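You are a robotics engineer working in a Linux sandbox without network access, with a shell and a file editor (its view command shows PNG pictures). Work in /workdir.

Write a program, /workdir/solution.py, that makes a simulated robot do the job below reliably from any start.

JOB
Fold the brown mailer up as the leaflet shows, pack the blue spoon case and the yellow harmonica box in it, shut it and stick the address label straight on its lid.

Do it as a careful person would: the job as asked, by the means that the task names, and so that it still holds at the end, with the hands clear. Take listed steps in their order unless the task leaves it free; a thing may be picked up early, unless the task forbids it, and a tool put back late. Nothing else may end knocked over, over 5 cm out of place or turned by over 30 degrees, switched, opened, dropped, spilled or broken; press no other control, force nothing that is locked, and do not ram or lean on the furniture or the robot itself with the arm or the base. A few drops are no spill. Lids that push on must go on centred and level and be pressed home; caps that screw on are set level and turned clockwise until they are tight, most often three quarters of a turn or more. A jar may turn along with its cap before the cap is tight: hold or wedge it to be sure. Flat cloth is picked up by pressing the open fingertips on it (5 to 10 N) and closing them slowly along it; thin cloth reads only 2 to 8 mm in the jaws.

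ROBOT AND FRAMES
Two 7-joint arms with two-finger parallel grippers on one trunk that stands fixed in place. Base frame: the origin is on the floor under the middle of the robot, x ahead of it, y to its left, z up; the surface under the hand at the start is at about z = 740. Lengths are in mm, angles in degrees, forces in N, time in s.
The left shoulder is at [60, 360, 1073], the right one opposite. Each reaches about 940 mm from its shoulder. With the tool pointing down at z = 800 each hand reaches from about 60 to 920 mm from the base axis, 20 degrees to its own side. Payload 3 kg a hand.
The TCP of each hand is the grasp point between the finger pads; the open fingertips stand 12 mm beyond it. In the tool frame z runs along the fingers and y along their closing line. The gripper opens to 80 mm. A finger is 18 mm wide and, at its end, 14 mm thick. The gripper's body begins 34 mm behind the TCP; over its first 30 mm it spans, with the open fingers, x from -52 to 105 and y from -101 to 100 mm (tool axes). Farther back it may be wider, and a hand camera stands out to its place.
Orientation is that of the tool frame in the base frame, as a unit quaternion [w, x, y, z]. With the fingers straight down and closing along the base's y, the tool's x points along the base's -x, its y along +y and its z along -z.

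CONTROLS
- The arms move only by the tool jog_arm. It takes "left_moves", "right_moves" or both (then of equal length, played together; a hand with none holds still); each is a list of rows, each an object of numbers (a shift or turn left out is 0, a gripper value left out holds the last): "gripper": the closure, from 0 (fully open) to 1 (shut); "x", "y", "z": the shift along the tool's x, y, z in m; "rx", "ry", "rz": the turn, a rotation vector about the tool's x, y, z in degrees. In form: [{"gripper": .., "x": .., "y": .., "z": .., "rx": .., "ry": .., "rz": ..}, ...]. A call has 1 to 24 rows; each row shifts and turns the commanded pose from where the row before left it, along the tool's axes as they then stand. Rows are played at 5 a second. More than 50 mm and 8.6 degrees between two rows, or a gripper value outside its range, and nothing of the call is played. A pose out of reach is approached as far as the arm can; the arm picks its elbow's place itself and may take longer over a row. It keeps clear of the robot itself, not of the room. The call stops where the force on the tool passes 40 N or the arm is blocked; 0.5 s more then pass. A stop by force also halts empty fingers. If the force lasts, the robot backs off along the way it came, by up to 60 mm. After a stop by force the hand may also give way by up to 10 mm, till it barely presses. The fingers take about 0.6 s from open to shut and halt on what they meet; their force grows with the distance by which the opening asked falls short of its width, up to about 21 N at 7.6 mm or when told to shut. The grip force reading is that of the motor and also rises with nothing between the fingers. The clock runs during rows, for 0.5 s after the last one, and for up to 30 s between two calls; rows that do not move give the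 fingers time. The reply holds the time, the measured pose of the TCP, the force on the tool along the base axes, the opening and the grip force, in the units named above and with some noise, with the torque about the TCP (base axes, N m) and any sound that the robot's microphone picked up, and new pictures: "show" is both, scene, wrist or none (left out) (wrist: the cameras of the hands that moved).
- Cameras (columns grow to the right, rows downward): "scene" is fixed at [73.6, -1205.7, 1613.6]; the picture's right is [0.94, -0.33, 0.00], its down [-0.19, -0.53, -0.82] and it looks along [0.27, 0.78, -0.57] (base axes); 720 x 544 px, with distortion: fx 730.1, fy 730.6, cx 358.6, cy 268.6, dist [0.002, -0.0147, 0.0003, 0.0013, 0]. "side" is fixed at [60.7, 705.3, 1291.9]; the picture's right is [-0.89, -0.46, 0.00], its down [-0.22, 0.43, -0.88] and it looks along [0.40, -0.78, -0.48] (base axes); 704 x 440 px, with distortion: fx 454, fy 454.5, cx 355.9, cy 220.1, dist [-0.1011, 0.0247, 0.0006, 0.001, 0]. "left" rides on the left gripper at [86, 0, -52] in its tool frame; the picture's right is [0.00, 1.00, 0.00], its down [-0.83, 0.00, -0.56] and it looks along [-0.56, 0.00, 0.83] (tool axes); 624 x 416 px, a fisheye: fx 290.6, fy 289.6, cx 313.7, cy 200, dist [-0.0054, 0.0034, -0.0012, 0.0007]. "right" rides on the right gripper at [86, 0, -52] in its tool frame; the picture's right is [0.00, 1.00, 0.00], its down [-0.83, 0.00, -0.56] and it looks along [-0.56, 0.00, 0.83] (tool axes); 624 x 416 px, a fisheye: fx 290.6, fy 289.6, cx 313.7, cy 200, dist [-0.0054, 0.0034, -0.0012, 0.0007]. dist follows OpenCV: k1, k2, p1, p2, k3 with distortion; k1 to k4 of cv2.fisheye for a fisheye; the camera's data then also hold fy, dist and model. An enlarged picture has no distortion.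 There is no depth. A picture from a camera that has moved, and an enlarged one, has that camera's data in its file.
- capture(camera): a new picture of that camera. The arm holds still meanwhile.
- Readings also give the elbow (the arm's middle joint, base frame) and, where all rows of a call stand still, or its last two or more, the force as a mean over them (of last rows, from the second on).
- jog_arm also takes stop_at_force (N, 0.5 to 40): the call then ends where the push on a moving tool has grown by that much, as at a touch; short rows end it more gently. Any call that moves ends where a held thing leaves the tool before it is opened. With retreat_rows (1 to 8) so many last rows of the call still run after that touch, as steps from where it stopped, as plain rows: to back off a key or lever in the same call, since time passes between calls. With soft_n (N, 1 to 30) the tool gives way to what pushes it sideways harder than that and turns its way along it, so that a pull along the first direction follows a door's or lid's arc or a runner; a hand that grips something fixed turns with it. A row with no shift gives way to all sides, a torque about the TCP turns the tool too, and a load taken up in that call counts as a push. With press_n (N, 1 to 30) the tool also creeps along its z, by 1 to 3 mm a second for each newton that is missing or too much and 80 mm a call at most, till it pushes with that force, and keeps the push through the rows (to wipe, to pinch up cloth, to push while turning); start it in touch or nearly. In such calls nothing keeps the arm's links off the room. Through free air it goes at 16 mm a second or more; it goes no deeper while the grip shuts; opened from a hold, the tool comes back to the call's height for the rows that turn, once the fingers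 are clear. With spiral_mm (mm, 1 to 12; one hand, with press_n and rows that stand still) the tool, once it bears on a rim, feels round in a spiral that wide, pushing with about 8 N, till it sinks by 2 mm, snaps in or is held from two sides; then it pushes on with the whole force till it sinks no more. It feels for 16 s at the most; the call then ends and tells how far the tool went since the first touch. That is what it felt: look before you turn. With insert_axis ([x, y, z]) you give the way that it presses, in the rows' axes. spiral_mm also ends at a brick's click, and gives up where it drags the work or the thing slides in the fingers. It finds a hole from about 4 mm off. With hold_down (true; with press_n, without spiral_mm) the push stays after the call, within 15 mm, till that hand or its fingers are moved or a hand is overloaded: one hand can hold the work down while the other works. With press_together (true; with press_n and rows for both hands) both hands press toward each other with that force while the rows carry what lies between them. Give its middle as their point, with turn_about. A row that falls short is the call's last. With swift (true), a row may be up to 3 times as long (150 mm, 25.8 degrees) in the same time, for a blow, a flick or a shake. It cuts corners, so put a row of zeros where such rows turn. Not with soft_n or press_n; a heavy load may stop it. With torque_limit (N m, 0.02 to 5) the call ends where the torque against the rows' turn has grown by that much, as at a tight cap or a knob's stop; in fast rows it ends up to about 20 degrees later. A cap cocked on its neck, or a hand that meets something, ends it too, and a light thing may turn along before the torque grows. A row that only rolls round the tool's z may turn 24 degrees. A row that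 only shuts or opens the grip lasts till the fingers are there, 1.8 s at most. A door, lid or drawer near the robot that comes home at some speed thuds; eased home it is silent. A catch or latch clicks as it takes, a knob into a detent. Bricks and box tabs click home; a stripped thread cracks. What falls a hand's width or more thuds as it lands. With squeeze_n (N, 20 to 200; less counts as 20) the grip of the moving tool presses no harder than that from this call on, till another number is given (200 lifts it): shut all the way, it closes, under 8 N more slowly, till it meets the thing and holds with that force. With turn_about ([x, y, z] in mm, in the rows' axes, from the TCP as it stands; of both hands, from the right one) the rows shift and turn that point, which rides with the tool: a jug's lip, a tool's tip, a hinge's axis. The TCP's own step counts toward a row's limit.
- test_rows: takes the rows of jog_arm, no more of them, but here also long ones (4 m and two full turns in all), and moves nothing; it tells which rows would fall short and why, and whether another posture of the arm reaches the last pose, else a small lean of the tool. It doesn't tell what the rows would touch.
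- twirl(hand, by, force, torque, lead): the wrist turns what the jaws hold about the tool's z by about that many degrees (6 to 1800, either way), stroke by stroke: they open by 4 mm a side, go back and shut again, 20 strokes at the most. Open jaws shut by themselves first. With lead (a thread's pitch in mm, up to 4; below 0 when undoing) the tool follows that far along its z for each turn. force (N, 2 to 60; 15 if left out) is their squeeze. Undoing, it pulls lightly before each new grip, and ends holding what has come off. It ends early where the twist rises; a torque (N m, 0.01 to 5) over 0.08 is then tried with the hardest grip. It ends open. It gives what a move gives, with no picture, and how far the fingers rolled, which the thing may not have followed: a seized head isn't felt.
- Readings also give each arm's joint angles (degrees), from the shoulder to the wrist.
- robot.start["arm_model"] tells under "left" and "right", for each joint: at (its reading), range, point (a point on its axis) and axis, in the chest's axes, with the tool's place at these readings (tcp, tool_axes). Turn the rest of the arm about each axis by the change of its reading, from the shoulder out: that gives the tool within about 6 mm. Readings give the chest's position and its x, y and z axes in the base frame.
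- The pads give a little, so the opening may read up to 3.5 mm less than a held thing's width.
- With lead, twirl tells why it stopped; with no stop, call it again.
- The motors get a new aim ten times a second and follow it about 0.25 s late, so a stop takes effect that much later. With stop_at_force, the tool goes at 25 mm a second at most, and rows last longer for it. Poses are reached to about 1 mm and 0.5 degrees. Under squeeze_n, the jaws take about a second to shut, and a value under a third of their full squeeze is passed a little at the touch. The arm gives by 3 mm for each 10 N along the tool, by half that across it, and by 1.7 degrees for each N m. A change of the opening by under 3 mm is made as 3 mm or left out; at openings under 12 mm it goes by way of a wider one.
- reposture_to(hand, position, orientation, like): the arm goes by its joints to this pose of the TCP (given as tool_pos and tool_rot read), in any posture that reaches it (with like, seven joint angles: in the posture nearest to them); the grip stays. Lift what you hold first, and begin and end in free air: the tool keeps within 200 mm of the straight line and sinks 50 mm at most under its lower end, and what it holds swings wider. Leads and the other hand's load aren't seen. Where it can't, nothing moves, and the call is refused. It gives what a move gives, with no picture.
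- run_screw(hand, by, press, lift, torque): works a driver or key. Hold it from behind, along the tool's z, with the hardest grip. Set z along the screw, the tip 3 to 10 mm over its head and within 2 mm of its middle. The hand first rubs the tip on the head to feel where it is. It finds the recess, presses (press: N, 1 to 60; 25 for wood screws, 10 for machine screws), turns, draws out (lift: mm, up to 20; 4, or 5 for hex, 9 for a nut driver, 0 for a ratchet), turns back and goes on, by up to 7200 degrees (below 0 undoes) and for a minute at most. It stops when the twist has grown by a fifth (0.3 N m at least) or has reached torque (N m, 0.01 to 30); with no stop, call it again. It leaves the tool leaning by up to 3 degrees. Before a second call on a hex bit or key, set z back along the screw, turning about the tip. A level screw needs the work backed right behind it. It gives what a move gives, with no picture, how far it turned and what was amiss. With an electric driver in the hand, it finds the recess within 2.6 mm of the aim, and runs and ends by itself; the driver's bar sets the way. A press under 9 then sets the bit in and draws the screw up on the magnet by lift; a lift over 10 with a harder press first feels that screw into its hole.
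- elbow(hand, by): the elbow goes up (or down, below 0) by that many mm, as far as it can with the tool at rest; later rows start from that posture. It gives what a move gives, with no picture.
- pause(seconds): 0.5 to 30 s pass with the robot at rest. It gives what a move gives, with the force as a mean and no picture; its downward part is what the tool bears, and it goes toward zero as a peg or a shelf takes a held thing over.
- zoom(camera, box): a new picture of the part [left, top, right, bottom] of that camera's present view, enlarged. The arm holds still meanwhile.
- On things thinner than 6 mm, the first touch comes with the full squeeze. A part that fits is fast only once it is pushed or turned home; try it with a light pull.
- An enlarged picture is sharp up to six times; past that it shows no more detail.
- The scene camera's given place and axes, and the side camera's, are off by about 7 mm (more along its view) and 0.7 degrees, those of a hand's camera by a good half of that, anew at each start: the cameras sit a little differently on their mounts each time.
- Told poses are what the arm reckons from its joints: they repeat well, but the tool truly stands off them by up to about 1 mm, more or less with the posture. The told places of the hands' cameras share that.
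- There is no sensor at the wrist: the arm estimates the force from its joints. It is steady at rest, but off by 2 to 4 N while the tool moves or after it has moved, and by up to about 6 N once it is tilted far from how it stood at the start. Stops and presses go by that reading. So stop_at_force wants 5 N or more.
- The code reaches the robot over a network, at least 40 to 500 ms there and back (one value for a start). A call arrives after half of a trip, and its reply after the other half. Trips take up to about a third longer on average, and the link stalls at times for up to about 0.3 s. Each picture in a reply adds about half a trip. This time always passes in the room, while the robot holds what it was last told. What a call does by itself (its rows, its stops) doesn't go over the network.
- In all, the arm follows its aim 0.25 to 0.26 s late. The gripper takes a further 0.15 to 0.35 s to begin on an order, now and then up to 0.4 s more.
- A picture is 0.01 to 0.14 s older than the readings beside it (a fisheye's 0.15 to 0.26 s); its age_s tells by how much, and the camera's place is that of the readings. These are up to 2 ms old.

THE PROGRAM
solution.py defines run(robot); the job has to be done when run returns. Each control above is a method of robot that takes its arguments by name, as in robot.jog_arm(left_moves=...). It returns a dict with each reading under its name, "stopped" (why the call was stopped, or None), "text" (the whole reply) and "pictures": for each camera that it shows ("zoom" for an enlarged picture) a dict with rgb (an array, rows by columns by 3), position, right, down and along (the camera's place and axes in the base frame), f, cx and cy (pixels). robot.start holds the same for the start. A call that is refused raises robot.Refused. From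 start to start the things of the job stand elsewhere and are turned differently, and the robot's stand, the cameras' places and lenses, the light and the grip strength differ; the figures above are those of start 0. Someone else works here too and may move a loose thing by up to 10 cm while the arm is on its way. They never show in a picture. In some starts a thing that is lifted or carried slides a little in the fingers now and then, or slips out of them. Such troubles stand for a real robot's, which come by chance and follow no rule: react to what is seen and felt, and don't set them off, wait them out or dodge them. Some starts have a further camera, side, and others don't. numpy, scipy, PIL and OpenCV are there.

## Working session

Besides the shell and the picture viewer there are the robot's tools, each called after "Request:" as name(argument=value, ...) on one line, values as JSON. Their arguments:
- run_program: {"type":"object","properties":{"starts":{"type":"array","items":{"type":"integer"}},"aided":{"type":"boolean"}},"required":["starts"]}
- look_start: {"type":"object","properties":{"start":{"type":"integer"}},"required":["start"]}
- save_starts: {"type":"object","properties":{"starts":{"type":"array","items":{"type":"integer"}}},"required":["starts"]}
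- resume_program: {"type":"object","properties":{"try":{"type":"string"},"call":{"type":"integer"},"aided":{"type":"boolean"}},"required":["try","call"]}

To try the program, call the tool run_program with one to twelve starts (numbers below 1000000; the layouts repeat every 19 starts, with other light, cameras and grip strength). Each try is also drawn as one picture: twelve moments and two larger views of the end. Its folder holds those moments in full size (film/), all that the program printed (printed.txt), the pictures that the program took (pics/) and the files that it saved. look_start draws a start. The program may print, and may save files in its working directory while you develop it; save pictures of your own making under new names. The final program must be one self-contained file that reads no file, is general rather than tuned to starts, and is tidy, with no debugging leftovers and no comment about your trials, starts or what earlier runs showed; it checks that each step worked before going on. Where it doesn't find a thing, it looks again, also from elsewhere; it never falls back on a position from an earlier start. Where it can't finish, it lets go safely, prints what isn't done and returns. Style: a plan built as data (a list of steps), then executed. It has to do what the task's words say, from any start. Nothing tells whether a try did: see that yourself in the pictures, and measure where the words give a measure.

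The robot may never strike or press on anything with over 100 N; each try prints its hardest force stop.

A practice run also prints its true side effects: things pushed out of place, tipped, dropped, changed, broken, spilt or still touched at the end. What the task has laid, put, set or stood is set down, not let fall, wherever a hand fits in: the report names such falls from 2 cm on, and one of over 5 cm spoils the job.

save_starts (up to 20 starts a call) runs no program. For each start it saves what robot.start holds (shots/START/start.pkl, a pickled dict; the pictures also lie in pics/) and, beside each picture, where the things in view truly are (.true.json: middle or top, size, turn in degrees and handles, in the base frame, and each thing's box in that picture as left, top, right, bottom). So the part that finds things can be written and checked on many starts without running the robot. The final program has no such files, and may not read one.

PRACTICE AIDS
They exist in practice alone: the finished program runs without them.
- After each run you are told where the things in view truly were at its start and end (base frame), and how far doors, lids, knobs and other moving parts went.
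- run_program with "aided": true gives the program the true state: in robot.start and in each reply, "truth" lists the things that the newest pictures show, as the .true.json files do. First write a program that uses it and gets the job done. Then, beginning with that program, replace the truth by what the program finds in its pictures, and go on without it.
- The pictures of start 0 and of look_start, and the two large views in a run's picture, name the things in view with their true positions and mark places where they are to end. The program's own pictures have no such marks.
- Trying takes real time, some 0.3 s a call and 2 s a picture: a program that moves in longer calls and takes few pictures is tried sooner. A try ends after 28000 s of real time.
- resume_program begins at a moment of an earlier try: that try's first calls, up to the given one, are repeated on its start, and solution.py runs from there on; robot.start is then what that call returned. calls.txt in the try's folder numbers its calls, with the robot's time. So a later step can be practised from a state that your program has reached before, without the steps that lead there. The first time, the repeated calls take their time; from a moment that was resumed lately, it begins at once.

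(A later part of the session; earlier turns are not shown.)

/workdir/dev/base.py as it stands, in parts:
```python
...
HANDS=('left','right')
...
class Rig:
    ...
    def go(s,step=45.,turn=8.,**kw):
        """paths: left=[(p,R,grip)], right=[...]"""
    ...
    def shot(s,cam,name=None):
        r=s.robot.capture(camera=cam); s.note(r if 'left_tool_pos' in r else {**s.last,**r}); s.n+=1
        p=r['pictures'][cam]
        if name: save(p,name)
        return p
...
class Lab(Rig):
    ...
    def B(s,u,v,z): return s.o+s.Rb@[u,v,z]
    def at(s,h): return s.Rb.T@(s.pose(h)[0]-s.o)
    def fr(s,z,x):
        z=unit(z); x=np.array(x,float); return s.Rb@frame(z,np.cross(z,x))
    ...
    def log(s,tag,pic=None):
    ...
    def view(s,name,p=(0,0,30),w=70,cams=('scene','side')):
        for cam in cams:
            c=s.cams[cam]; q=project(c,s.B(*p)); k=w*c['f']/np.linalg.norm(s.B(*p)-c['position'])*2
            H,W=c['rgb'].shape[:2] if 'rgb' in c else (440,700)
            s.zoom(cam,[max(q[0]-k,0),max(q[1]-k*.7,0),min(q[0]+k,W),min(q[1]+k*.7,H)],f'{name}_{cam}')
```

```bash
cd /workdir; cat > dev/e2.py <<'E'
def run(robot):
    g=Lab(robot); B=g.B; g.cams=robot.start['pictures']
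    RL=g.fr([0,-.1,-1],[0,-1,0]); RR=g.fr([-.25,0,-1],[1,0,0])
    RR=g.fr([-.3,0,-1],[-1,0,0]) if 0 else RR
    g.go(right=[([400,-350,950],None,0)])
    g.go(left=[(B(-95,40,120),RL,80),(B(-95,40,22),RL),(B(-95,40,17),RL)]); g.log('above')
    g.go(right=[(B(85,-141,100),RR,0),(B(85,-141,18),RR,0),(B(85,-141,15),RR,0)]); g.log('r above')
    g.go(left=[(B(-95,40,9),RL)],right=[(B(85,-141,12),RR)],step=.5); g.log('down')
    z=g.at('right')[2]+.4
    g.go(right=[(B(85,-140,z),RR,0),(B(85,-134,z),RR,0)],step=.5); g.log('edge'); g.shot('right')
    def P(th,r=59,dz=0): 
        t=math.radians(th); return (B(85,-64-r*math.cos(t)-14+2.5,z+r*math.sin(t)-dz),RR)
    g.go(right=[P(t) for t in (3,6,10,15,20)],step=1.5); g.log('20')
    g.go(right=[P(t,59,(t-20)*.3) for t in (25,30,35,40,45)],step=2); g.log('45')
    g.view('a',(30,-90,20))
    g.go(right=[P(t,59,10) for t in (55,65,75,90)],step=4); g.log('90')
    g.go(right=[P(t,59,10) for t in (75,60,45)]+[(B(85,-150,z+30),RR)],step=6); g.log('rel')
    g.go(right=[(None,None)]*20); g.log('wait')
    g.go(right=[(B(85,-150,z+10),RR),P(25,59,8),P(45,59,10),P(60,59,10),P(90,59,12),P(105,50,0),P(120,50,0)],step=6); g.log('120')
    g.go(right=[(None,None)]*20); g.log('wait')
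    g.go(right=[P(t,55,8) for t in (90,75,60,45)]+[(B(85,-150,z+30),RR)],step=6); g.log('rel')
    g.go(right=[(None,None)]*20); g.log('wait')
    g.go(right=[P(45,59,10),P(60,59,10),P(90,59,12),P(105,50,0),P(120,50,0),P(135,50),P(150,50)],step=6); g.log('150')
    g.view('b',(30,-90,20))
    g.go(right=[P(t,55,8) for t in (135,120,90,75,60,45)]+[(B(85,-150,z+30),RR)],step=6); g.log('rel')
    g.go(right=[(None,None)]*20); g.log('wait')
    robot.pause(seconds=30);g.go(right=[(None,None)]); g.log('wait')
E
cat dev/base.py dev/e2.py > solution.py
```

```text
(no output)
```

Request:
run_program(starts=[18], aided=true)

```text
start 18: the program ran to its end; ended at 105 s after 27 calls; force stops 0; side effects: sold box is still touched; sold box left side is still touched; picture: runs/012_start18/film.png
truly, at the start (base frame, mm): brown mailer middle [486.0, -87.0, 741.0], turned -66.0 degrees; blue spoon case middle [509.0, 349.0, 756.0], turned -132.0 degrees; brown mailer inside top [490.0, -85.0, 743.0], turned -66.0 degrees; yellow harmonica box middle [572.0, 287.0, 757.0], turned -139.0 degrees; address label middle [558.0, -388.0, 815.0], turned -93.0 degrees; label feeder middle [593.0, -389.0, 777.0], turned -93.0 degrees; brown mailer right wall top middle [555.0, -238.0, 741.0], turned to 0.0 degrees (shut 90.0, open 0.0); brown mailer right inner wall middle [568.0, -267.0, 741.0], turned to 0.0 degrees (shut 90.0, open 0.0); brown mailer right outer wall middle [541.0, -208.0, 741.0], turned to 0.0 degrees (shut 90.0, open 0.0); brown mailer right front ear middle [455.0, -242.0, 741.0], turned to -0.0 degrees (shut 90.0, open 0.0); sold tray middle [540.0, 318.0, 745.0], turned -135.0 degrees; brown mailer right back ear middle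 [623.0, -166.0, 741.0], turned to 0.0 degrees (shut 90.0, open 0.0); brown mailer front wall middle [401.0, -125.0, 741.0], turned to 0.0 degrees (shut 90.0, open 0.0); brown mailer left lid wing middle [609.0, 94.0, 741.0], turned to 0.0 degrees (shut 90.0, open 0.0); brown mailer back wall middle [571.0, -48.0, 741.0], turned to -0.0 degrees (shut 90.0, open 0.0); brown mailer right lid wing middle [703.0, -113.0, 741.0], turned to 0.0 degrees (shut 90.0, open 0.0)
truly, at the end (base frame, mm): brown mailer middle [487.0, -88.0, 742.0], turned -65.0 degrees; blue spoon case middle [509.0, 349.0, 756.0], turned -132.0 degrees; brown mailer inside top [491.0, -86.0, 743.0], turned -65.0 degrees; yellow harmonica box middle [572.0, 287.0, 757.0], turned -139.0 degrees; address label middle [558.0, -388.0, 815.0], turned -93.0 degrees; brown mailer left outer wall middle [432.0, 33.0, 741.0], turned to -0.0 degrees (shut 90.0, open 0.0); brown mailer left back ear middle [517.0, 68.0, 742.0], turned to 0.0 degrees (shut 90.0, open 0.0); brown mailer left wall top middle [418.0, 63.0, 741.0], turned to 0.2 degrees (shut 90.0, open 0.0); brown mailer right front ear middle [456.0, -243.0, 742.0], turned to -0.0 degrees (shut 90.0, open 0.0); brown mailer front wall middle [402.0, -126.0, 742.0], turned to 1.2 degrees (shut 90.0, open 0.0); brown mailer back wall middle [572.0, -49.0, 741.0], turned to 0.0 degrees (shut 90.0, open 0.0); brown mailer left inner wall middle [405.0, 93.0, 742.0], turned to -0.0 degrees (shut 90.0, open 0.0); brown mailer left front ear middle [350.0, -9.0, 742.0], turned to -0.0 degrees (shut 90.0, open 0.0); brown mailer left lid wing middle [610.0, 94.0, 741.0], turned to 0.0 degrees (shut 90.0, open 0.0); brown mailer right outer wall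 middle [542.0, -209.0, 742.0], turned to 0.0 degrees (shut 90.0, open 0.0); brown mailer lid middle [656.0, -11.0, 742.0], turned to -0.0 degrees (shut 90.0, open 0.0)
truly, parts that move: brown mailer right wall top turns from 90 (shut) to 0 (open) degrees: 0 at the start, 0 to 0 on the way, -0 at the end; brown mailer right inner wall turns from 90 (shut) to 0 (open) degrees: 0 at the start, 0 to 0 on the way, -0 at the end; brown mailer right outer wall turns from 90 (shut) to 0 (open) degrees: 0 at the start, 0 to 0 on the way, 0 at the end; brown mailer right front ear turns from 90 (shut) to 0 (open) degrees: -0 at the start, -0 to -0 on the way, -0 at the end; brown mailer right back ear turns from 90 (shut) to 0 (open) degrees: 0 at the start, 0 to 0 on the way, 0 at the end; brown mailer front wall turns from 90 (shut) to 0 (open) degrees: 0 at the start, 0 to 1.3 on the way, 1.2 at the end; brown mailer left lid wing turns from 90 (shut) to 0 (open) degrees: 0 at the start, 0 to 0 on the way, 0 at the end; brown mailer back wall turns from 90 (shut) to 0 (open) degrees: -0 at the start, -0 to -0 on the way, 0 at the end
[2] above      t=5 L[-94.5  40.4  16.2] F[0.2 0.4 0.4] w80.0 g0 R[ 204.5 -185.3  210.3] F[-0.2  0.3 -0.3] w0.0 g26 box[0. 0. 1.] -66 0 
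[3] r above    t=9 L[-95.2  41.1  16.8] F[-0.5  0.2  0.2] w80.0 g0 R[  84.2 -141.1   15. ] F[-0.8  0.1  0.3] w0.0 g26 box[0. 0. 1.] -66 0 
[4] down       t=13 L[-94.3  40.7  15.4] F[-4.1 -0.4 14.5] w80.0 g0 R[  84.1 -141.2   13.8] F[-1.3  0.3  6.1] w0.0 g26 box[0. 0. 2.] -66 0 
[5] edge       t=17 L[-94.2  40.7  15.4] F[-4.4 -0.2 14.5] w80.0 g0 R[  83.6 -135.1   14.1] F[-0.4 -3.3  1.1] w0.0 g26 box[0. 0. 2.] -66 0 
[7] 20         t=21 L[-94.1  40.9  15.4] F[-3.7  0.  14.1] w80.0 g0 R[  84.  -131.4   34.2] F[-1.  -0.4 -1.9] w0.0 g25 box[0.4 0.9 2. ] -65 0 fwal=1
[8] 45         t=24 L[-94.   40.9  15.4] F[-3.8 -0.2 14.6] w80.0 g0 R[  83.5 -116.9   48.5] F[-0.  -0.5 -0.4] w0.0 g26 box[0.4 0.9 2. ] -65 0 
[11] 90         t=27 L[-94.   40.9  15.4] F[-3.8 -0.2 14.7] w80.0 g0 R[ 84.4 -75.8  62.5] F[-0.4 -0.5 -0.2] w0.0 g26 box[0.4 0.9 2. ] -65 0 
[12] rel        t=31 L[-94.   40.9  15.4] F[-3.4 -0.3 14.4] w80.0 g0 R[  85.  -150.1   43.7] F[-2.5  1.  -0.8] w0.0 g26 box[0.4 0.9 2. ] -65 0 
[13] wait       t=35 L[-94.   40.9  15.4] F[-3.6 -0.3 14.4] w80.0 g0 R[  85.1 -150.    43.6] F[-2.4  1.  -0.8] w0.0 g26 box[1.3 0.5 2. ] -65 0 
[15] 120        t=42 L[-94.   40.9  15.4] F[-3.8 -0.2 14.8] w80.0 g0 R[ 84.4 -50.7  56.9] F[-1.   0.1  0.6] w0.0 g26 box[1.3 0.5 2. ] -65 0 
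[16] wait       t=46 L[-93.9  40.9  15.4] F[-3.4  0.1 14.4] w80.0 g0 R[ 84.3 -50.8  57. ] F[-0.9  0.1  0.6] w0.0 g26 box[1.3 0.5 2. ] -65 0 
[17] rel        t=51 L[-93.9  40.9  15.4] F[-3.4  0.4 13.7] w80.0 g0 R[  84.5 -149.4   44.3] F[-0.3  1.  -0.2] w0.0 g26 box[1.3 0.5 2. ] -65 0 
[18] wait       t=56 L[-93.9  40.9  15.4] F[-3.3  0.  14.3] w80.0 g0 R[  84.4 -149.5   44.2] F[-0.4  0.9 -0.2] w0.0 g26 box[1.3 0.5 2. ] -65 0 
[20] 150        t=62 L[-93.9  40.9  15.4] F[-3.2 -0.  14.2] w80.0 g0 R[ 83.6 -32.2  39.5] F[-0.7 -0.3  0.1] w0.0 g26 box[1.3 0.5 2. ] -65 0 
[24] rel        t=69 L[-93.8  40.9  15.4] F[-2.7  0.4 13.5] w80.0 g0 R[  83.9 -148.9   44.9] F[-0.5  1.2 -1.2] w0.0 g26 box[1.3 0.5 2. ] -65 0 
[25] wait       t=73 L[-93.7  41.   15.4] F[-2.9  0.1 14.3] w80.0 g0 R[  84.  -148.9   44.8] F[-0.4  1.1 -1.1] w0.0 g26 box[1.3 0.5 2. ] -65 0 
[26] wait       t=105 L[-93.6  40.9  15.4] F[-2.6  0.4 14.2] w80.0 g0 R[  84.  -148.9   44.8] F[-0.3  1.1 -1.2] w0.0 g26 box[1.3 0.5 2. ] -65 0
```

```bash
cd /workdir; python3 - <<'E'
s=open('dev/e2.py').read()
s=s.replace("(B(85,-134,z),RR,0)],step=.5)","(B(85,-131,z),RR,0)],step=.7)")
s=s.replace("-14+2.5,","-14+6+min(th,20)*.15,")
s=s.replace("RR=g.fr([-.25,0,-1],[1,0,0])","RR=g.fr([-.15,0,-1],[1,0,0])")
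s=s.replace("    g.view('a',(30,-90,20))\n","    if g.truth['brown mailer front wall']['now']<10: return\n")
s=s.replace("(B(-95,40,9),RL)","(B(-95,40,7),RL)")
open('dev/e2.py','w').write(s)
E
cat dev/base.py dev/e2.py > solution.py
```

```text
(no output)
```

Request:
run_program(starts=[18], aided=true)

```text
start 18: the program ran to its end; ended at 24 s after 8 calls; force stops 0; side effects: sold box is still touched; sold box left side is still touched; picture: runs/013_start18/film.png
truly, at the start (base frame, mm): brown mailer middle [486.0, -87.0, 741.0], turned -66.0 degrees; blue spoon case middle [509.0, 349.0, 756.0], turned -132.0 degrees; brown mailer inside top [490.0, -85.0, 743.0], turned -66.0 degrees; yellow harmonica box middle [572.0, 287.0, 757.0], turned -139.0 degrees; address label middle [558.0, -388.0, 815.0], turned -93.0 degrees; label feeder middle [593.0, -389.0, 777.0], turned -93.0 degrees; brown mailer right wall top middle [555.0, -238.0, 741.0], turned to 0.0 degrees (shut 90.0, open 0.0); brown mailer right inner wall middle [568.0, -267.0, 741.0], turned to 0.0 degrees (shut 90.0, open 0.0); brown mailer right outer wall middle [541.0, -208.0, 741.0], turned to 0.0 degrees (shut 90.0, open 0.0); brown mailer right front ear middle [455.0, -242.0, 741.0], turned to -0.0 degrees (shut 90.0, open 0.0); sold tray middle [540.0, 318.0, 745.0], turned -135.0 degrees; brown mailer right back ear middle [623.0, -166.0, 741.0], turned to 0.0 degrees (shut 90.0, open 0.0); brown mailer front wall middle [401.0, -125.0, 741.0], turned to 0.0 degrees (shut 90.0, open 0.0); brown mailer left lid wing middle [609.0, 94.0, 741.0], turned to 0.0 degrees (shut 90.0, open 0.0); brown mailer back wall middle [571.0, -48.0, 741.0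], turned to -0.0 degrees (shut 90.0, open 0.0); brown mailer right lid wing middle [703.0, -113.0, 741.0], turned to 0.0 degrees (shut 90.0, open 0.0)
truly, at the end (base frame, mm): brown mailer middle [487.0, -87.0, 742.0], turned -65.0 degrees; blue spoon case middle [509.0, 349.0, 756.0], turned -132.0 degrees; brown mailer inside top [491.0, -85.0, 743.0], turned -65.0 degrees; yellow harmonica box middle [572.0, 287.0, 757.0], turned -139.0 degrees; address label middle [558.0, -388.0, 815.0], turned -93.0 degrees; brown mailer left outer wall middle [432.0, 34.0, 741.0], turned to -0.0 degrees (shut 90.0, open 0.0); brown mailer left back ear middle [517.0, 68.0, 741.0], turned to 0.0 degrees (shut 90.0, open 0.0); brown mailer right front ear middle [457.0, -242.0, 742.0], turned to 0.0 degrees (shut 90.0, open 0.0); brown mailer left wall top middle [418.0, 64.0, 741.0], turned to 0.2 degrees (shut 90.0, open 0.0); brown mailer front wall middle [402.0, -126.0, 742.0], turned to -0.0 degrees (shut 90.0, open 0.0); brown mailer back wall middle [572.0, -48.0, 741.0], turned to 0.0 degrees (shut 90.0, open 0.0); brown mailer left inner wall middle [404.0, 93.0, 742.0], turned to -0.0 degrees (shut 90.0, open 0.0); brown mailer right outer wall middle [543.0, -208.0, 742.0], turned to 0.0 degrees (shut 90.0, open 0.0); brown mailer left front ear middle [350.0, -9.0, 742.0], turned to -0.0 degrees (shut 90.0, open 0.0); brown mailer left lid wing middle [610.0, 95.0, 741.0], turned to 0.0 degrees (shut 90.0, open 0.0); brown mailer right wall top middle [556.0, -238.0, 742.0], turned to -0.0 degrees (shut 90.0, open 0.0)
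truly, parts that move: brown mailer right wall top turns from 90 (shut) to 0 (open) degrees: 0 at the start, 0 to 0 on the way, -0 at the end; brown mailer right inner wall turns from 90 (shut) to 0 (open) degrees: 0 at the start, 0 to 0 on the way, 0 at the end; brown mailer right outer wall turns from 90 (shut) to 0 (open) degrees: 0 at the start, 0 to 0 on the way, 0 at the end; brown mailer right front ear turns from 90 (shut) to 0 (open) degrees: -0 at the start, -0 to -0 on the way, 0 at the end; brown mailer right back ear turns from 90 (shut) to 0 (open) degrees: 0 at the start, 0 to 0 on the way, 0 at the end; brown mailer front wall turns from 90 (shut) to 0 (open) degrees: 0 at the start, 0 to 0 on the way, -0 at the end; brown mailer left lid wing turns from 90 (shut) to 0 (open) degrees: 0 at the start, 0 to 0 on the way, 0 at the end; brown mailer back wall turns from 90 (shut) to 0 (open) degrees: -0 at the start, -0 to -0 on the way, 0 at the end
[2] above      t=5 L[-94.5  40.4  16.2] F[0.2 0.4 0.4] w80.0 g0 R[ 204.5 -185.3  210.3] F[-0.2  0.3 -0.3] w0.0 g26 box[0. 0. 1.] -66 0 
[3] r above    t=9 L[-94.8  40.7  16.5] F[-0.2 -0.  -0.3] w80.0 g0 R[  84.1 -140.5   15.5] F[-0.9  0.1  0.9] w0.0 g25 box[0. 0. 1.] -66 0 
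[4] down       t=14 L[-94.5  40.7  15.3] F[-5.4 -2.2 19.1] w80.0 g0 R[  84.1 -141.    13.9] F[-0.4 -0.  -0.4] w0.0 g26 box[0. 0. 2.] -66 0 
[5] edge       t=17 L[-94.4  41.   15.4] F[-4.5 -1.4 18.5] w80.0 g0 R[  84.  -131.4   16.2] F[-2.5 -1.2  1. ] w0.0 g25 box[0.4 0.9 2. ] -65 0 
[7] 20         t=21 L[-94.2  41.1  15.4] F[-4.6 -1.5 18.3] w80.0 g0 R[  83.6 -124.3   35.4] F[-1.   0.7 -0.9] w0.0 g26 box[0.4 0.9 2. ] -65 0 
[8] 45         t=24 L[-94.2  41.1  15.4] F[-4.8 -1.4 18.6] w80.0 g0 R[  83.9 -111.    49.7] F[-1.2 -0.8 -1. ] w0.0 g26 box[0.4 0.9 2. ] -65 0
```

```bash
cd /workdir; cat > dev/e2.py <<'E'
def run(robot):
    g=Lab(robot); B=g.B; g.cams=robot.start['pictures']
    RL=g.fr([0,-.4,-1],[0,-1,0]); RR=g.fr([0,0,-1],[0,-1,0]); U=80
    g.go(right=[([400,-350,950],None,0)])
    g.go(left=[(B(-105,40,120),RL,80),(B(-105,40,24),RL),(B(-105,40,19),RL)]); g.log('above')
    g.go(right=[(B(U,-136,100),RR,0),(B(U,-136,18),RR,0),(B(U,-136,14),RR,0)]); g.log('r above')
    g.go(left=[(B(-105,40,10),RL)],right=[(B(U,-136,10.5),RR)],step=.5); g.log('down')
    z=12
    g.go(right=[(B(U,-127,11),RR,0)],step=.7); g.log('edge'); g.shot('right')
    def P(th,r=59,dz=0): 
        t=math.radians(th); return (B(U,-64-r*math.cos(t)-9+5+min(th,20)*.1-max(min(th,60)-30,0)*.2,z+r*math.sin(t)-dz),RR)
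    g.go(right=[P(t) for t in (3,6,10,15,20)],step=1.5); g.log('20')
    if g.truth['brown mailer front wall']['now']<10: return
    g.go(right=[P(t,59,(t-20)*.3) for t in (25,30,35,40,45)],step=2); g.log('45')
    g.go(right=[P(t,59,10) for t in (55,65,75,90)],step=4); g.log('90')
    g.go(right=[P(t,59,10) for t in (75,60,45)]+[(B(U,-150,z+30),RR)],step=6); g.log('rel')
    g.go(right=[(None,None)]*20); g.log('wait')
    g.go(right=[(B(U,-150,z+10),RR),P(25,59,8),P(45,59,10),P(60,59,10),P(90,59,12),P(105,50,0),P(120,50,0)],step=6); g.log('120')
    g.go(right=[(None,None)]*20); g.log('wait')
    g.go(right=[P(t,55,8) for t in (90,75,60,45)]+[(B(U,-150,z+30),RR)],step=6); g.log('rel')
    g.go(right=[(None,None)]*20); g.log('wait')
    g.go(right=[P(45,59,10),P(60,59,10),P(90,59,12),P(105,50,0),P(120,50,0),P(135,50),P(150,50)],step=6); g.log('150')
    g.view('b',(30,-90,20))
    g.go(right=[P(t,55,8) for t in (135,120,90,75,60,45)]+[(B(U,-150,z+30),RR)],step=6); g.log('rel')
    g.go(right=[(None,None)]*20); g.log('wait')
    robot.pause(seconds=30);g.go(right=[(None,None)]); g.log('wait')
E
cat dev/base.py dev/e2.py > solution.py
```

```text
(no output)
```

Request:
run_program(starts=[18], aided=true)

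```text
start 18: the program ran to its end; ended at 17 s after 7 calls; force stops 1, the hardest at 40 N; side effects: sold box is still touched; sold box left side is still touched; picture: runs/014_start18/film.png
truly, at the start (base frame, mm): brown mailer middle [486.0, -87.0, 741.0], turned -66.0 degrees; blue spoon case middle [509.0, 349.0, 756.0], turned -132.0 degrees; brown mailer inside top [490.0, -85.0, 743.0], turned -66.0 degrees; yellow harmonica box middle [572.0, 287.0, 757.0], turned -139.0 degrees; address label middle [558.0, -388.0, 815.0], turned -93.0 degrees; label feeder middle [593.0, -389.0, 777.0], turned -93.0 degrees; brown mailer right wall top middle [555.0, -238.0, 741.0], turned to 0.0 degrees (shut 90.0, open 0.0); brown mailer right inner wall middle [568.0, -267.0, 741.0], turned to 0.0 degrees (shut 90.0, open 0.0); brown mailer right outer wall middle [541.0, -208.0, 741.0], turned to 0.0 degrees (shut 90.0, open 0.0); brown mailer right front ear middle [455.0, -242.0, 741.0], turned to -0.0 degrees (shut 90.0, open 0.0); sold tray middle [540.0, 318.0, 745.0], turned -135.0 degrees; brown mailer right back ear middle [623.0, -166.0, 741.0], turned to 0.0 degrees (shut 90.0, open 0.0); brown mailer front wall middle [401.0, -125.0, 741.0], turned to 0.0 degrees (shut 90.0, open 0.0); brown mailer left lid wing middle [609.0, 94.0, 741.0], turned to 0.0 degrees (shut 90.0, open 0.0); brown mailer back wall middle [571.0, -48.0, 741.0], turned to -0.0 degrees (shut 90.0, open 0.0); brown mailer right lid wing middle [703.0, -113.0, 741.0], turned to 0.0 degrees (shut 90.0, open 0.0)
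truly, at the end (base frame, mm): brown mailer middle [491.0, -86.0, 741.0], turned -64.0 degrees; blue spoon case middle [509.0, 349.0, 756.0], turned -132.0 degrees; brown mailer inside top [495.0, -84.0, 743.0], turned -64.0 degrees; yellow harmonica box middle [572.0, 287.0, 757.0], turned -139.0 degrees; address label middle [558.0, -388.0, 815.0], turned -93.0 degrees; brown mailer left outer wall middle [433.0, 34.0, 741.0], turned to -0.0 degrees (shut 90.0, open 0.0); brown mailer left back ear middle [518.0, 70.0, 742.0], turned to 0.0 degrees (shut 90.0, open 0.0); brown mailer right front ear middle [464.0, -241.0, 742.0], turned to -0.0 degrees (shut 90.0, open 0.0); brown mailer left wall top middle [419.0, 64.0, 742.0], turned to 0.3 degrees (shut 90.0, open 0.0); brown mailer front wall middle [407.0, -126.0, 742.0], turned to 1.1 degrees (shut 90.0, open 0.0); brown mailer left inner wall middle [405.0, 93.0, 742.0], turned to -0.0 degrees (shut 90.0, open 0.0); brown mailer back wall middle [575.0, -45.0, 741.0], turned to 0.0 degrees (shut 90.0, open 0.0); brown mailer left front ear middle [352.0, -10.0, 742.0], turned to 0.0 degrees (shut 90.0, open 0.0); brown mailer right outer wall middle [549.0, -206.0, 742.0], turned to 0.0 degrees (shut 90.0, open 0.0); brown mailer left lid wing middle [610.0, 98.0, 742.0], turned to 0.0 degrees (shut 90.0, open 0.0); brown mailer right wall top middle [563.0, -235.0, 742.0], turned to -0.0 degrees (shut 90.0, open 0.0)
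truly, parts that move: brown mailer right wall top turns from 90 (shut) to 0 (open) degrees: 0 at the start, 0 to 0 on the way, -0 at the end; brown mailer right inner wall turns from 90 (shut) to 0 (open) degrees: 0 at the start, 0 to 0 on the way, 0 at the end; brown mailer right outer wall turns from 90 (shut) to 0 (open) degrees: 0 at the start, 0 to 0 on the way, 0 at the end; brown mailer right front ear turns from 90 (shut) to 0 (open) degrees: -0 at the start, -0 to -0 on the way, -0 at the end; brown mailer right back ear turns from 90 (shut) to 0 (open) degrees: 0 at the start, 0 to 0 on the way, 0 at the end; brown mailer front wall turns from 90 (shut) to 0 (open) degrees: 0 at the start, 0 to 1.1 on the way, 1.1 at the end; brown mailer left lid wing turns from 90 (shut) to 0 (open) degrees: 0 at the start, 0 to 0 on the way, 0 at the end; brown mailer back wall turns from 90 (shut) to 0 (open) degrees: -0 at the start, -0 to -0 on the way, 0 at the end
[2] above      t=4 L[-104.6   40.5   18.8] F[0.4 1.  1.4] w80.0 g0 R[ 204.7 -185.8  210.3] F[-1.   0.8 -0.2] w0.0 g26 box[0. 0. 1.] -66 0 
[3] r above    t=6 L[-105.1   40.6   18.6] F[1.3 0.7 0.5] w80.0 g0 R[  79.2 -136.1   14.1] F[-0.6  1.   0.4] w0.0 g25 box[0. 0. 1.] -66 0 
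[4] down       t=11 L[-104.5   40.6   17. ] F[-5.8 -4.1 22.1] w80.0 g0 R[  79.5 -136.2   12.2] F[-0.1  0.9  5.2] w0.0 g26 box[0. 0. 1.] -66 0 
  STOP stopped in row 8 (right hand): the force on the tool passed its limit at 40 N (the readings are from after the stop); the commanded pose is now the measured one
[5] edge       t=13 L[-104.2   41.    17.7] F[1.1 0.4 1. ] w80.0 g0 R[  79.6 -133.4   12.5] F[-1.1 -0.2 -0.7] w2.8 g0 box[0.4 0.9 2. ] -66 0 
[7] 20         t=17 L[-104.4   41.3   17.4] F[-0.3  1.5  4. ] w80.0 g0 R[  79.8 -121.    32.1] F[-1.5 -0.2 -0.6] w0.0 g0 box[1.1 5.  1. ] -64 0 fwal=1
```

```bash
cd /workdir; cat > dev/e3.py <<'E'
def run(robot):
    g=Lab(robot); B=g.B; g.cams=robot.start['pictures']; g.hs=['right']
    RL=g.fr([0,-.4,-1],[0,-1,0]); U=80
    for nm,RR in (('vert',g.fr([0,0,-1],[0,-1,0])),('tilt',g.fr([0,.05,-1],[0,-1,0]))):
        g.go(right=[(B(U,-165,40),RR,0),(B(U,-165,14),RR,0)]); g.go(right=[(B(U,-165,10.5),RR)],step=.5); g.log(nm+' down')
        g.go(right=[(B(U,-150,10.5),RR)],step=.7); g.log('slide x')
        g.go(right=[(B(U+15,-150,10.5),RR)],step=.7); g.log('slide y')
        g.go(right=[(B(U-15,-160,10),RR)],step=2); g.log('slide fast')
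    g.hs=HANDS
    RR=g.fr([0,0,-1],[0,-1,0])
    g.go(right=[(B(U,-136,18),RR,0),(B(U,-136,14),RR,0)])
    g.go(left=[(B(-105,40,120),RL,80),(B(-105,40,24),RL),(B(-105,40,19),RL)])
    g.go(left=[(B(-105,40,10),RL)],right=[(B(U,-136,10.5),RR)],step=.5); g.log('down')
    z0=g.at('right')[2]; z=z0+1
    for k in range(3):
        g.go(right=[(B(U,-135+k,z),RR,0)],step=.7); g.log('hover')
        z+=z0+1-g.at('right')[2]
    g.go(right=[(B(U,-127,z),RR,0)],step=.7); g.log('edge'); g.shot('right')
    def P(th,r=59,dz=0): 
        t=math.radians(th); return (B(U,-64-r*math.cos(t)-9+5+min(th,20)*.1-max(min(th,60)-30,0)*.2,13+r*math.sin(t)-dz),RR)
    g.go(right=[P(t) for t in (3,6,10,15,20)],step=1.5); g.log('20')
    if g.truth['brown mailer front wall']['now']<10: return
    g.go(right=[P(t,59,(t-20)*.3) for t in (25,30,35,40,45)],step=2); g.log('45')
    g.go(right=[P(t,59,10) for t in (55,65,75,90)],step=4); g.log('90')
    g.go(right=[P(t,59,10) for t in (75,60,45)]+[(B(U,-150,z+30),RR)],step=6); g.log('rel')
    g.go(right=[(None,None)]*20); g.log('wait')
    g.go(right=[(B(U,-150,z+10),RR),P(25,59,8),P(45,59,10),P(60,59,10),P(90,59,12),P(105,50,0),P(120,50,0)],step=6); g.log('120')
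    g.go(right=[(None,None)]*20); g.log('wait')
    g.go(right=[P(t,55,8) for t in (90,75,60,45)]+[(B(U,-150,z+30),RR)],step=6); g.log('rel')
    g.go(right=[(None,None)]*20); g.log('wait')
    g.go(right=[P(45,59,10),P(60,59,10),P(90,59,12),P(105,50,0),P(120,50,0),P(135,50),P(150,50)],step=6); g.log('150')
    g.view('b',(30,-90,20))
    g.go(right=[P(t,55,8) for t in (135,120,90,75,60,45)]+[(B(U,-150,z+30),RR)],step=6); g.log('rel')
    g.go(right=[(None,None)]*20); g.log('wait')
    robot.pause(seconds=30);g.go(right=[(None,None)]); g.log('wait')
E
cat dev/base.py dev/e3.py > solution.py
```

```text
(no output)
```

Request:
run_program(starts=[18], aided=true)

```text
start 18: the program ran to its end; ended at 39 s after 19 calls; force stops 5, the hardest at 40 N; side effects: sold box is still touched; sold box left side is still touched; picture: runs/015_start18/film.png
truly, at the start (base frame, mm): brown mailer middle [486.0, -87.0, 741.0], turned -66.0 degrees; blue spoon case middle [509.0, 349.0, 756.0], turned -132.0 degrees; brown mailer inside top [490.0, -85.0, 743.0], turned -66.0 degrees; yellow harmonica box middle [572.0, 287.0, 757.0], turned -139.0 degrees; address label middle [558.0, -388.0, 815.0], turned -93.0 degrees; label feeder middle [593.0, -389.0, 777.0], turned -93.0 degrees; brown mailer right wall top middle [555.0, -238.0, 741.0], turned to 0.0 degrees (shut 90.0, open 0.0); brown mailer right inner wall middle [568.0, -267.0, 741.0], turned to 0.0 degrees (shut 90.0, open 0.0); brown mailer right outer wall middle [541.0, -208.0, 741.0], turned to 0.0 degrees (shut 90.0, open 0.0); brown mailer right front ear middle [455.0, -242.0, 741.0], turned to -0.0 degrees (shut 90.0, open 0.0); sold tray middle [540.0, 318.0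, 745.0], turned -135.0 degrees; brown mailer right back ear middle [623.0, -166.0, 741.0], turned to 0.0 degrees (shut 90.0, open 0.0); brown mailer front wall middle [401.0, -125.0, 741.0], turned to 0.0 degrees (shut 90.0, open 0.0); brown mailer left lid wing middle [609.0, 94.0, 741.0], turned to 0.0 degrees (shut 90.0, open 0.0); brown mailer back wall middle [571.0, -48.0, 741.0], turned to -0.0 degrees (shut 90.0, open 0.0); brown mailer right lid wing middle [703.0, -113.0, 741.0], turned to 0.0 degrees (shut 90.0, open 0.0)
truly, at the end (base frame, mm): brown mailer middle [489.0, -87.0, 742.0], turned -65.0 degrees; blue spoon case middle [509.0, 349.0, 756.0], turned -132.0 degrees; brown mailer inside top [493.0, -85.0, 743.0], turned -65.0 degrees; yellow harmonica box middle [572.0, 287.0, 757.0], turned -139.0 degrees; address label middle [558.0, -388.0, 815.0], turned -93.0 degrees; brown mailer left outer wall middle [433.0, 33.0, 741.0], turned to -0.0 degrees (shut 90.0, open 0.0); brown mailer left back ear middle [518.0, 69.0, 742.0], turned to 0.0 degrees (shut 90.0, open 0.0); brown mailer right front ear middle [461.0, -243.0, 742.0], turned to 0.0 degrees (shut 90.0, open 0.0); brown mailer left wall top middle [419.0, 63.0, 741.0], turned to 0.4 degrees (shut 90.0, open 0.0); brown mailer front wall middle [405.0, -127.0, 742.0], turned to 0.4 degrees (shut 90.0, open 0.0); brown mailer left inner wall middle [405.0, 92.0, 742.0], turned to -0.0 degrees (shut 90.0, open 0.0); brown mailer back wall middle [574.0, -47.0, 741.0], turned to 0.0 degrees (shut 90.0, open 0.0); brown mailer left front ear middle [351.0, -10.0, 742.0], turned to -0.0 degrees (shut 90.0, open 0.0); brown mailer right outer wall middle [546.0, -207.0, 742.0], turned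 to 0.0 degrees (shut 90.0, open 0.0); brown mailer left lid wing middle [610.0, 96.0, 742.0], turned to 0.0 degrees (shut 90.0, open 0.0); brown mailer right wall top middle [560.0, -237.0, 742.0], turned to -0.0 degrees (shut 90.0, open 0.0)
truly, parts that move: brown mailer right wall top turns from 90 (shut) to 0 (open) degrees: 0 at the start, 0 to 0 on the way, -0 at the end; brown mailer right inner wall turns from 90 (shut) to 0 (open) degrees: 0 at the start, 0 to 0 on the way, 0 at the end; brown mailer right outer wall turns from 90 (shut) to 0 (open) degrees: 0 at the start, 0 to 0 on the way, 0 at the end; brown mailer right front ear turns from 90 (shut) to 0 (open) degrees: -0 at the start, -0 to -0 on the way, 0 at the end; brown mailer right back ear turns from 90 (shut) to 0 (open) degrees: 0 at the start, 0 to 0 on the way, 0 at the end; brown mailer front wall turns from 90 (shut) to 0 (open) degrees: 0 at the start, 0 to 0.4 on the way, 0.4 at the end; brown mailer left lid wing turns from 90 (shut) to 0 (open) degrees: 0 at the start, 0 to 0 on the way, 0 at the end; brown mailer back wall turns from 90 (shut) to 0 (open) degrees: -0 at the start, -0 to -0 on the way, 0 at the end
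[2] vert down  t=4 R[  79.6 -165.1   12.3] F[-0.1 -0.9  6.5] w0.0 g26 box[0. 0. 1.] -66 0 
  STOP stopped in row 11 (right hand): the force on the tool passed its limit at 40 N (the readings are from after the stop); the commanded pose is now the measured one
[3] slide x    t=7 R[  79.8 -158.8   12.2] F[-0.7  1.   0.3] w0.0 g0 box[0. 0. 1.] -66 0 
  STOP stopped in row 12 (right hand): the force on the tool passed its limit at 40 N (the readings are from after the stop); the commanded pose is now the measured one
[4] slide y    t=10 R[  85.5 -156.1   12.4] F[-1.3  0.8 -1.1] w0.0 g0 box[0. 0. 1.] -66 0 
  STOP stopped in row 4 (right hand): the force on the tool passed its limit at 40 N (the readings are from after the stop); the commanded pose is now the measured one
[5] slide fast t=11 R[  81.7 -156.3   12.4] F[-1.2  0.9 -0.3] w0.0 g0 box[0. 0. 1.] -66 0 
[7] tilt down  t=14 R[  80.4 -164.3   12.6] F[ 0.2 -0.8  6.7] w0.0 g0 box[0. 0. 1.] -66 0 
  STOP stopped in row 7 (right hand): the force on the tool passed its limit at 40 N (the readings are from after the stop); the commanded pose is now the measured one
[8] slide x    t=16 R[  80.2 -161.1   12.5] F[-1.2  1.2  1. ] w0.0 g0 box[0. 0. 1.] -66 0 
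  STOP stopped in row 13 (right hand): the force on the tool passed its limit at 40 N (the readings are from after the stop); the commanded pose is now the measured one
[9] slide y    t=19 R[  85.7 -157.2   13.4] F[-1.9  0.3  0.2] w0.0 g0 box[0. 0. 1.] -66 0 
[10] slide fast t=22 R[  67.1 -159.5   12.7] F[7.6 1.1 8.1] w0.0 g0 box[0. 0. 1.] -66 0 
[13] down       t=30 L[-105.1   41.    17.1] F[-6.9 -5.5 20.9] w80.0 g0 R[  79.8 -135.9   12.1] F[-0.1 -1.4  7.3] w0.0 g0 box[0. 0. 2.] -66 0 
[14] hover      t=31 L[-105.1   41.    17.1] F[-7.1 -5.5 21.2] w80.0 g0 R[  79.2 -135.1   12.3] F[-1.4  0.3 -0.1] w0.0 g0 box[0. 0. 2.] -66 0 
[15] hover      t=32 L[-105.    41.    17.1] F[-7.  -5.4 21.3] w80.0 g0 R[  79.8 -134.3   12.8] F[-2.  -0.1 -0.5] w0.0 g0 box[0. 0. 2.] -66 0 
[16] hover      t=33 L[-105.    41.    17.1] F[-6.9 -5.2 21.2] w80.0 g0 R[  79.9 -133.9   12.7] F[-1.5  0.6 -0.9] w0.0 g0 box[0. 0. 2.] -66 0 
[17] edge       t=35 L[-104.5   41.7   16.9] F[-5.4 -2.7 19.9] w80.0 g0 R[  80.4 -128.9   13.5] F[ 2.3 -5.5  0.1] w0.0 g0 box[0.8 1.8 2. ] -65 0 
[19] 20         t=39 L[-104.4   42.2   17.1] F[-4.1 -1.3 18.7] w80.0 g0 R[  79.6 -121.6   31.9] F[-0.3  1.6 -1.1] w0.0 g0 box[1.2 2.7 2. ] -65 0
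```

```bash
cd /workdir; cat > dev/e3.py <<'E'
def run(robot):
    g=Lab(robot); B=g.B; g.cams=robot.start['pictures']
    RL=g.fr([0,-.4,-1],[0,-1,0]); U=80
    RR=g.fr([0,0,-1],[0,-1,0])
    g.go(right=[(B(U,-135,80),RR,0),(B(U,-135,18),RR,0),(B(U,-135,14),RR,0)])
    g.go(left=[(B(-105,40,120),RL,80),(B(-105,40,24),RL),(B(-105,40,19),RL)])
    g.go(left=[(B(-105,40,10),RL)],right=[(B(U,-135,11),RR)],step=.5); g.log('down')
    g.go(left=[(B(-105,35,10),RL)],step=.7); g.log('drag')
    g.go(left=[(B(-105,30,10),RL)],step=.7); g.log('drag'); g.shot('right')
    def P(th,r=59,dz=0): 
        t=math.radians(th); return (B(U,-67-r*math.cos(t)-9+min(th,20)*.1-max(min(th,60)-30,0)*.1,12+r*math.sin(t)-dz),RR)
    for t in (2,4,7,10,15,20):
        g.go(right=[P(t)],step=1.); g.log(str(t))
    if g.truth['brown mailer front wall']['now']<10: return
    z=12
    g.go(right=[P(t,59,(t-20)*.3) for t in (25,30,35,40,45)],step=2); g.log('45')
    g.go(right=[P(t,59,10) for t in (55,65,75,90)],step=4); g.log('90')
    g.go(right=[P(t,59,10) for t in (75,60,45)]+[(B(U,-150,z+30),RR)],step=6); g.log('rel')
    g.go(right=[(None,None)]*20); g.log('wait')
    g.go(right=[(B(U,-150,z+10),RR),P(25,59,8),P(45,59,10),P(60,59,10),P(90,59,12),P(105,50,0),P(120,50,0)],step=6); g.log('120')
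    g.go(right=[(None,None)]*20); g.log('wait')
    g.go(right=[P(t,55,8) for t in (90,75,60,45)]+[(B(U,-150,z+30),RR)],step=6); g.log('rel')
    g.go(right=[(None,None)]*20); g.log('wait')
    g.go(right=[P(45,59,10),P(60,59,10),P(90,59,12),P(105,50,0),P(120,50,0),P(135,50),P(150,50)],step=6); g.log('150')
    g.view('b',(30,-90,20))
    g.go(right=[P(t,55,8) for t in (135,120,90,75,60,45)]+[(B(U,-150,z+30),RR)],step=6); g.log('rel')
    g.go(right=[(None,None)]*20); g.log('wait')
    robot.pause(seconds=30);g.go(right=[(None,None)]); g.log('wait')
E
cat dev/base.py dev/e3.py > solution.py
```

```text
(no output)
```

Request:
run_program(starts=[18], aided=true)

```text
start 18: the program ran to its end; ended at 23 s after 12 calls; force stops 0; side effects: sold box is still touched; sold box left side is still touched; picture: runs/016_start18/film.png
truly, at the start (base frame, mm): brown mailer middle [486.0, -87.0, 741.0], turned -66.0 degrees; blue spoon case middle [509.0, 349.0, 756.0], turned -132.0 degrees; brown mailer inside top [490.0, -85.0, 743.0], turned -66.0 degrees; yellow harmonica box middle [572.0, 287.0, 757.0], turned -139.0 degrees; address label middle [558.0, -388.0, 815.0], turned -93.0 degrees; label feeder middle [593.0, -389.0, 777.0], turned -93.0 degrees; brown mailer right wall top middle [555.0, -238.0, 741.0], turned to 0.0 degrees (shut 90.0, open 0.0); brown mailer right inner wall middle [568.0, -267.0, 741.0], turned to 0.0 degrees (shut 90.0, open 0.0); brown mailer right outer wall middle [541.0, -208.0, 741.0], turned to 0.0 degrees (shut 90.0, open 0.0); brown mailer right front ear middle [455.0, -242.0, 741.0], turned to -0.0 degrees (shut 90.0, open 0.0); sold tray middle [540.0, 318.0, 745.0], turned -135.0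 degrees; brown mailer right back ear middle [623.0, -166.0, 741.0], turned to 0.0 degrees (shut 90.0, open 0.0); brown mailer front wall middle [401.0, -125.0, 741.0], turned to 0.0 degrees (shut 90.0, open 0.0); brown mailer left lid wing middle [609.0, 94.0, 741.0], turned to 0.0 degrees (shut 90.0, open 0.0); brown mailer back wall middle [571.0, -48.0, 741.0], turned to -0.0 degrees (shut 90.0, open 0.0); brown mailer right lid wing middle [703.0, -113.0, 741.0], turned to 0.0 degrees (shut 90.0, open 0.0)
truly, at the end (base frame, mm): brown mailer middle [483.0, -91.0, 742.0], turned -65.0 degrees; blue spoon case middle [509.0, 349.0, 756.0], turned -132.0 degrees; brown mailer inside top [486.0, -89.0, 743.0], turned -65.0 degrees; yellow harmonica box middle [572.0, 287.0, 757.0], turned -139.0 degrees; address label middle [558.0, -388.0, 815.0], turned -93.0 degrees; brown mailer left outer wall middle [427.0, 30.0, 741.0], turned to -0.0 degrees (shut 90.0, open 0.0); brown mailer left back ear middle [512.0, 65.0, 742.0], turned to 0.0 degrees (shut 90.0, open 0.0); brown mailer right front ear middle [453.0, -246.0, 742.0], turned to -0.0 degrees (shut 90.0, open 0.0); brown mailer left wall top middle [413.0, 60.0, 741.0], turned to 0.3 degrees (shut 90.0, open 0.0); brown mailer front wall middle [398.0, -130.0, 742.0], turned to 1.2 degrees (shut 90.0, open 0.0); brown mailer left inner wall middle [399.0, 89.0, 742.0], turned to -0.0 degrees (shut 90.0, open 0.0); brown mailer back wall middle [568.0, -51.0, 741.0], turned to 0.0 degrees (shut 90.0, open 0.0); brown mailer left front ear middle [345.0, -13.0, 742.0], turned to 0.0 degrees (shut 90.0, open 0.0); brown mailer right outer wall middle [539.0, -211.0, 742.0], turned to 0.0 degrees (shut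 90.0, open 0.0); brown mailer left lid wing middle [605.0, 91.0, 742.0], turned to 0.0 degrees (shut 90.0, open 0.0); brown mailer right wall top middle [553.0, -241.0, 742.0], turned to -0.0 degrees (shut 90.0, open 0.0)
truly, parts that move: brown mailer right wall top turns from 90 (shut) to 0 (open) degrees: 0 at the start, 0 to 0 on the way, -0 at the end; brown mailer right inner wall turns from 90 (shut) to 0 (open) degrees: 0 at the start, 0 to 0 on the way, 0 at the end; brown mailer right outer wall turns from 90 (shut) to 0 (open) degrees: 0 at the start, 0 to 0 on the way, 0 at the end; brown mailer right front ear turns from 90 (shut) to 0 (open) degrees: -0 at the start, -0 to -0 on the way, -0 at the end; brown mailer right back ear turns from 90 (shut) to 0 (open) degrees: 0 at the start, 0 to 0 on the way, 0 at the end; brown mailer front wall turns from 90 (shut) to 0 (open) degrees: 0 at the start, 0 to 2 on the way, 1.2 at the end; brown mailer left lid wing turns from 90 (shut) to 0 (open) degrees: 0 at the start, 0 to 0 on the way, 0 at the end; brown mailer back wall turns from 90 (shut) to 0 (open) degrees: -0 at the start, -0 to -0 on the way, 0 at the end
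[3] down       t=10 L[-105.2   40.7   17. ] F[-6.  -4.  21.4] w80.0 g0 R[  79.5 -135.4   12.3] F[0.7 1.6 2.9] w0.0 g26 box[0. 0. 2.] -66 0 
[4] drag       t=12 L[-105.1   40.6   17.1] F[-3.6  5.9 16.3] w80.0 g0 R[  79.5 -135.4   12.3] F[0.7 1.2 3.4] w0.0 g26 box[0. 0. 2.] -66 0 
[5] drag       t=14 L[-103.5   35.2   17. ] F[ 1.2  8.2 13.2] w80.0 g0 R[  79.5 -135.4   12.3] F[0.2 1.2 3.4] w0.0 g25 box[ 1.5 -4.   2. ] -65 0 
[7] 2          t=15 L[-103.4   35.2   17. ] F[-0.   7.6 14.1] w80.0 g0 R[  79.9 -135.1   13.1] F[-1.4 -0.7 -1.2] w0.0 g25 box[ 1.5 -4.   2. ] -65 0 fwal=1
[8] 4          t=17 L[-103.4   35.1   17. ] F[ 0.2  7.5 13.8] w80.0 g0 R[  79.7 -134.4   15.2] F[-0.9 -2.9 -1.2] w0.0 g26 box[ 2.4 -4.4  2. ] -65 0 fwal=2
[9] 7          t=18 L[-103.3   35.    17. ] F[ 0.   6.7 14.7] w80.0 g0 R[  79.2 -133.8   19.8] F[-1.2  1.1 -0.8] w0.0 g26 box[ 2.4 -4.4  2. ] -65 0 fwal=1
[10] 10         t=19 L[-103.3   34.9   17. ] F[ 0.1  6.9 14.3] w80.0 g0 R[  79.6 -133.3   22.1] F[-0.5  0.9 -0.6] w0.0 g26 box[ 2.4 -4.4  2. ] -65 0 
[11] 15         t=21 L[-103.3   34.9   17. ] F[ 0.1  6.9 14.1] w80.0 g0 R[  79.4 -130.9   27.1] F[-0.7 -0.8 -1.3] w0.0 g26 box[ 2.4 -4.4  2. ] -65 0 
[12] 20         t=23 L[-103.4   34.9   17. ] F[ 0.1  6.9 14.4] w80.0 g0 R[  79.8 -129.7   31.5] F[-1.3  0.8 -0.6] w0.0 g25 box[ 2.4 -4.4  2. ] -65 0
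```

```bash
cd /workdir; cat > dev/e3.py <<'E'
def run(robot):
    g=Lab(robot); B=g.B; g.cams=robot.start['pictures']
    RL=g.fr([.3,0,-1],[0,-1,0]); RL=g.fr([.25,0,-1],[1,0,0]); RR=g.fr([0,0,-1],[1,0,0]); U=238
    g.go(right=[(B(U,0,140),RR,0),(B(U,0,18),RR,0),(B(U,0,14),RR,0)])
    g.go(left=[(B(0,0,120),RL,80),(B(0,0,24),RL),(B(0,0,18),RL)])
    g.go(left=[(B(0,0,11),RL)],right=[(B(U,0,11),RR)],step=.5); g.log('down')
    g.go(left=[(B(5,0,11),RL)],step=.7); g.log('drag')
    g.go(left=[(B(8,0,11),RL)],step=.7); g.log('drag'); g.shot('scene')
    g.go(right=[(B(U-1.5,0,12),RR)],step=.5); g.log('pre')
    for dz,du in ((1.5,2),(3,2.3),(5,2.6),(8,3),(12,4),(18,6),(25,9),(35,15),(45,22)):
        g.go(right=[(B(U-du,0,12+dz),RR)],step=1.); g.log(str(dz))
    g.view('b',(160,0,20))
E
cat dev/base.py dev/e3.py > solution.py
```

```text
(no output)
```

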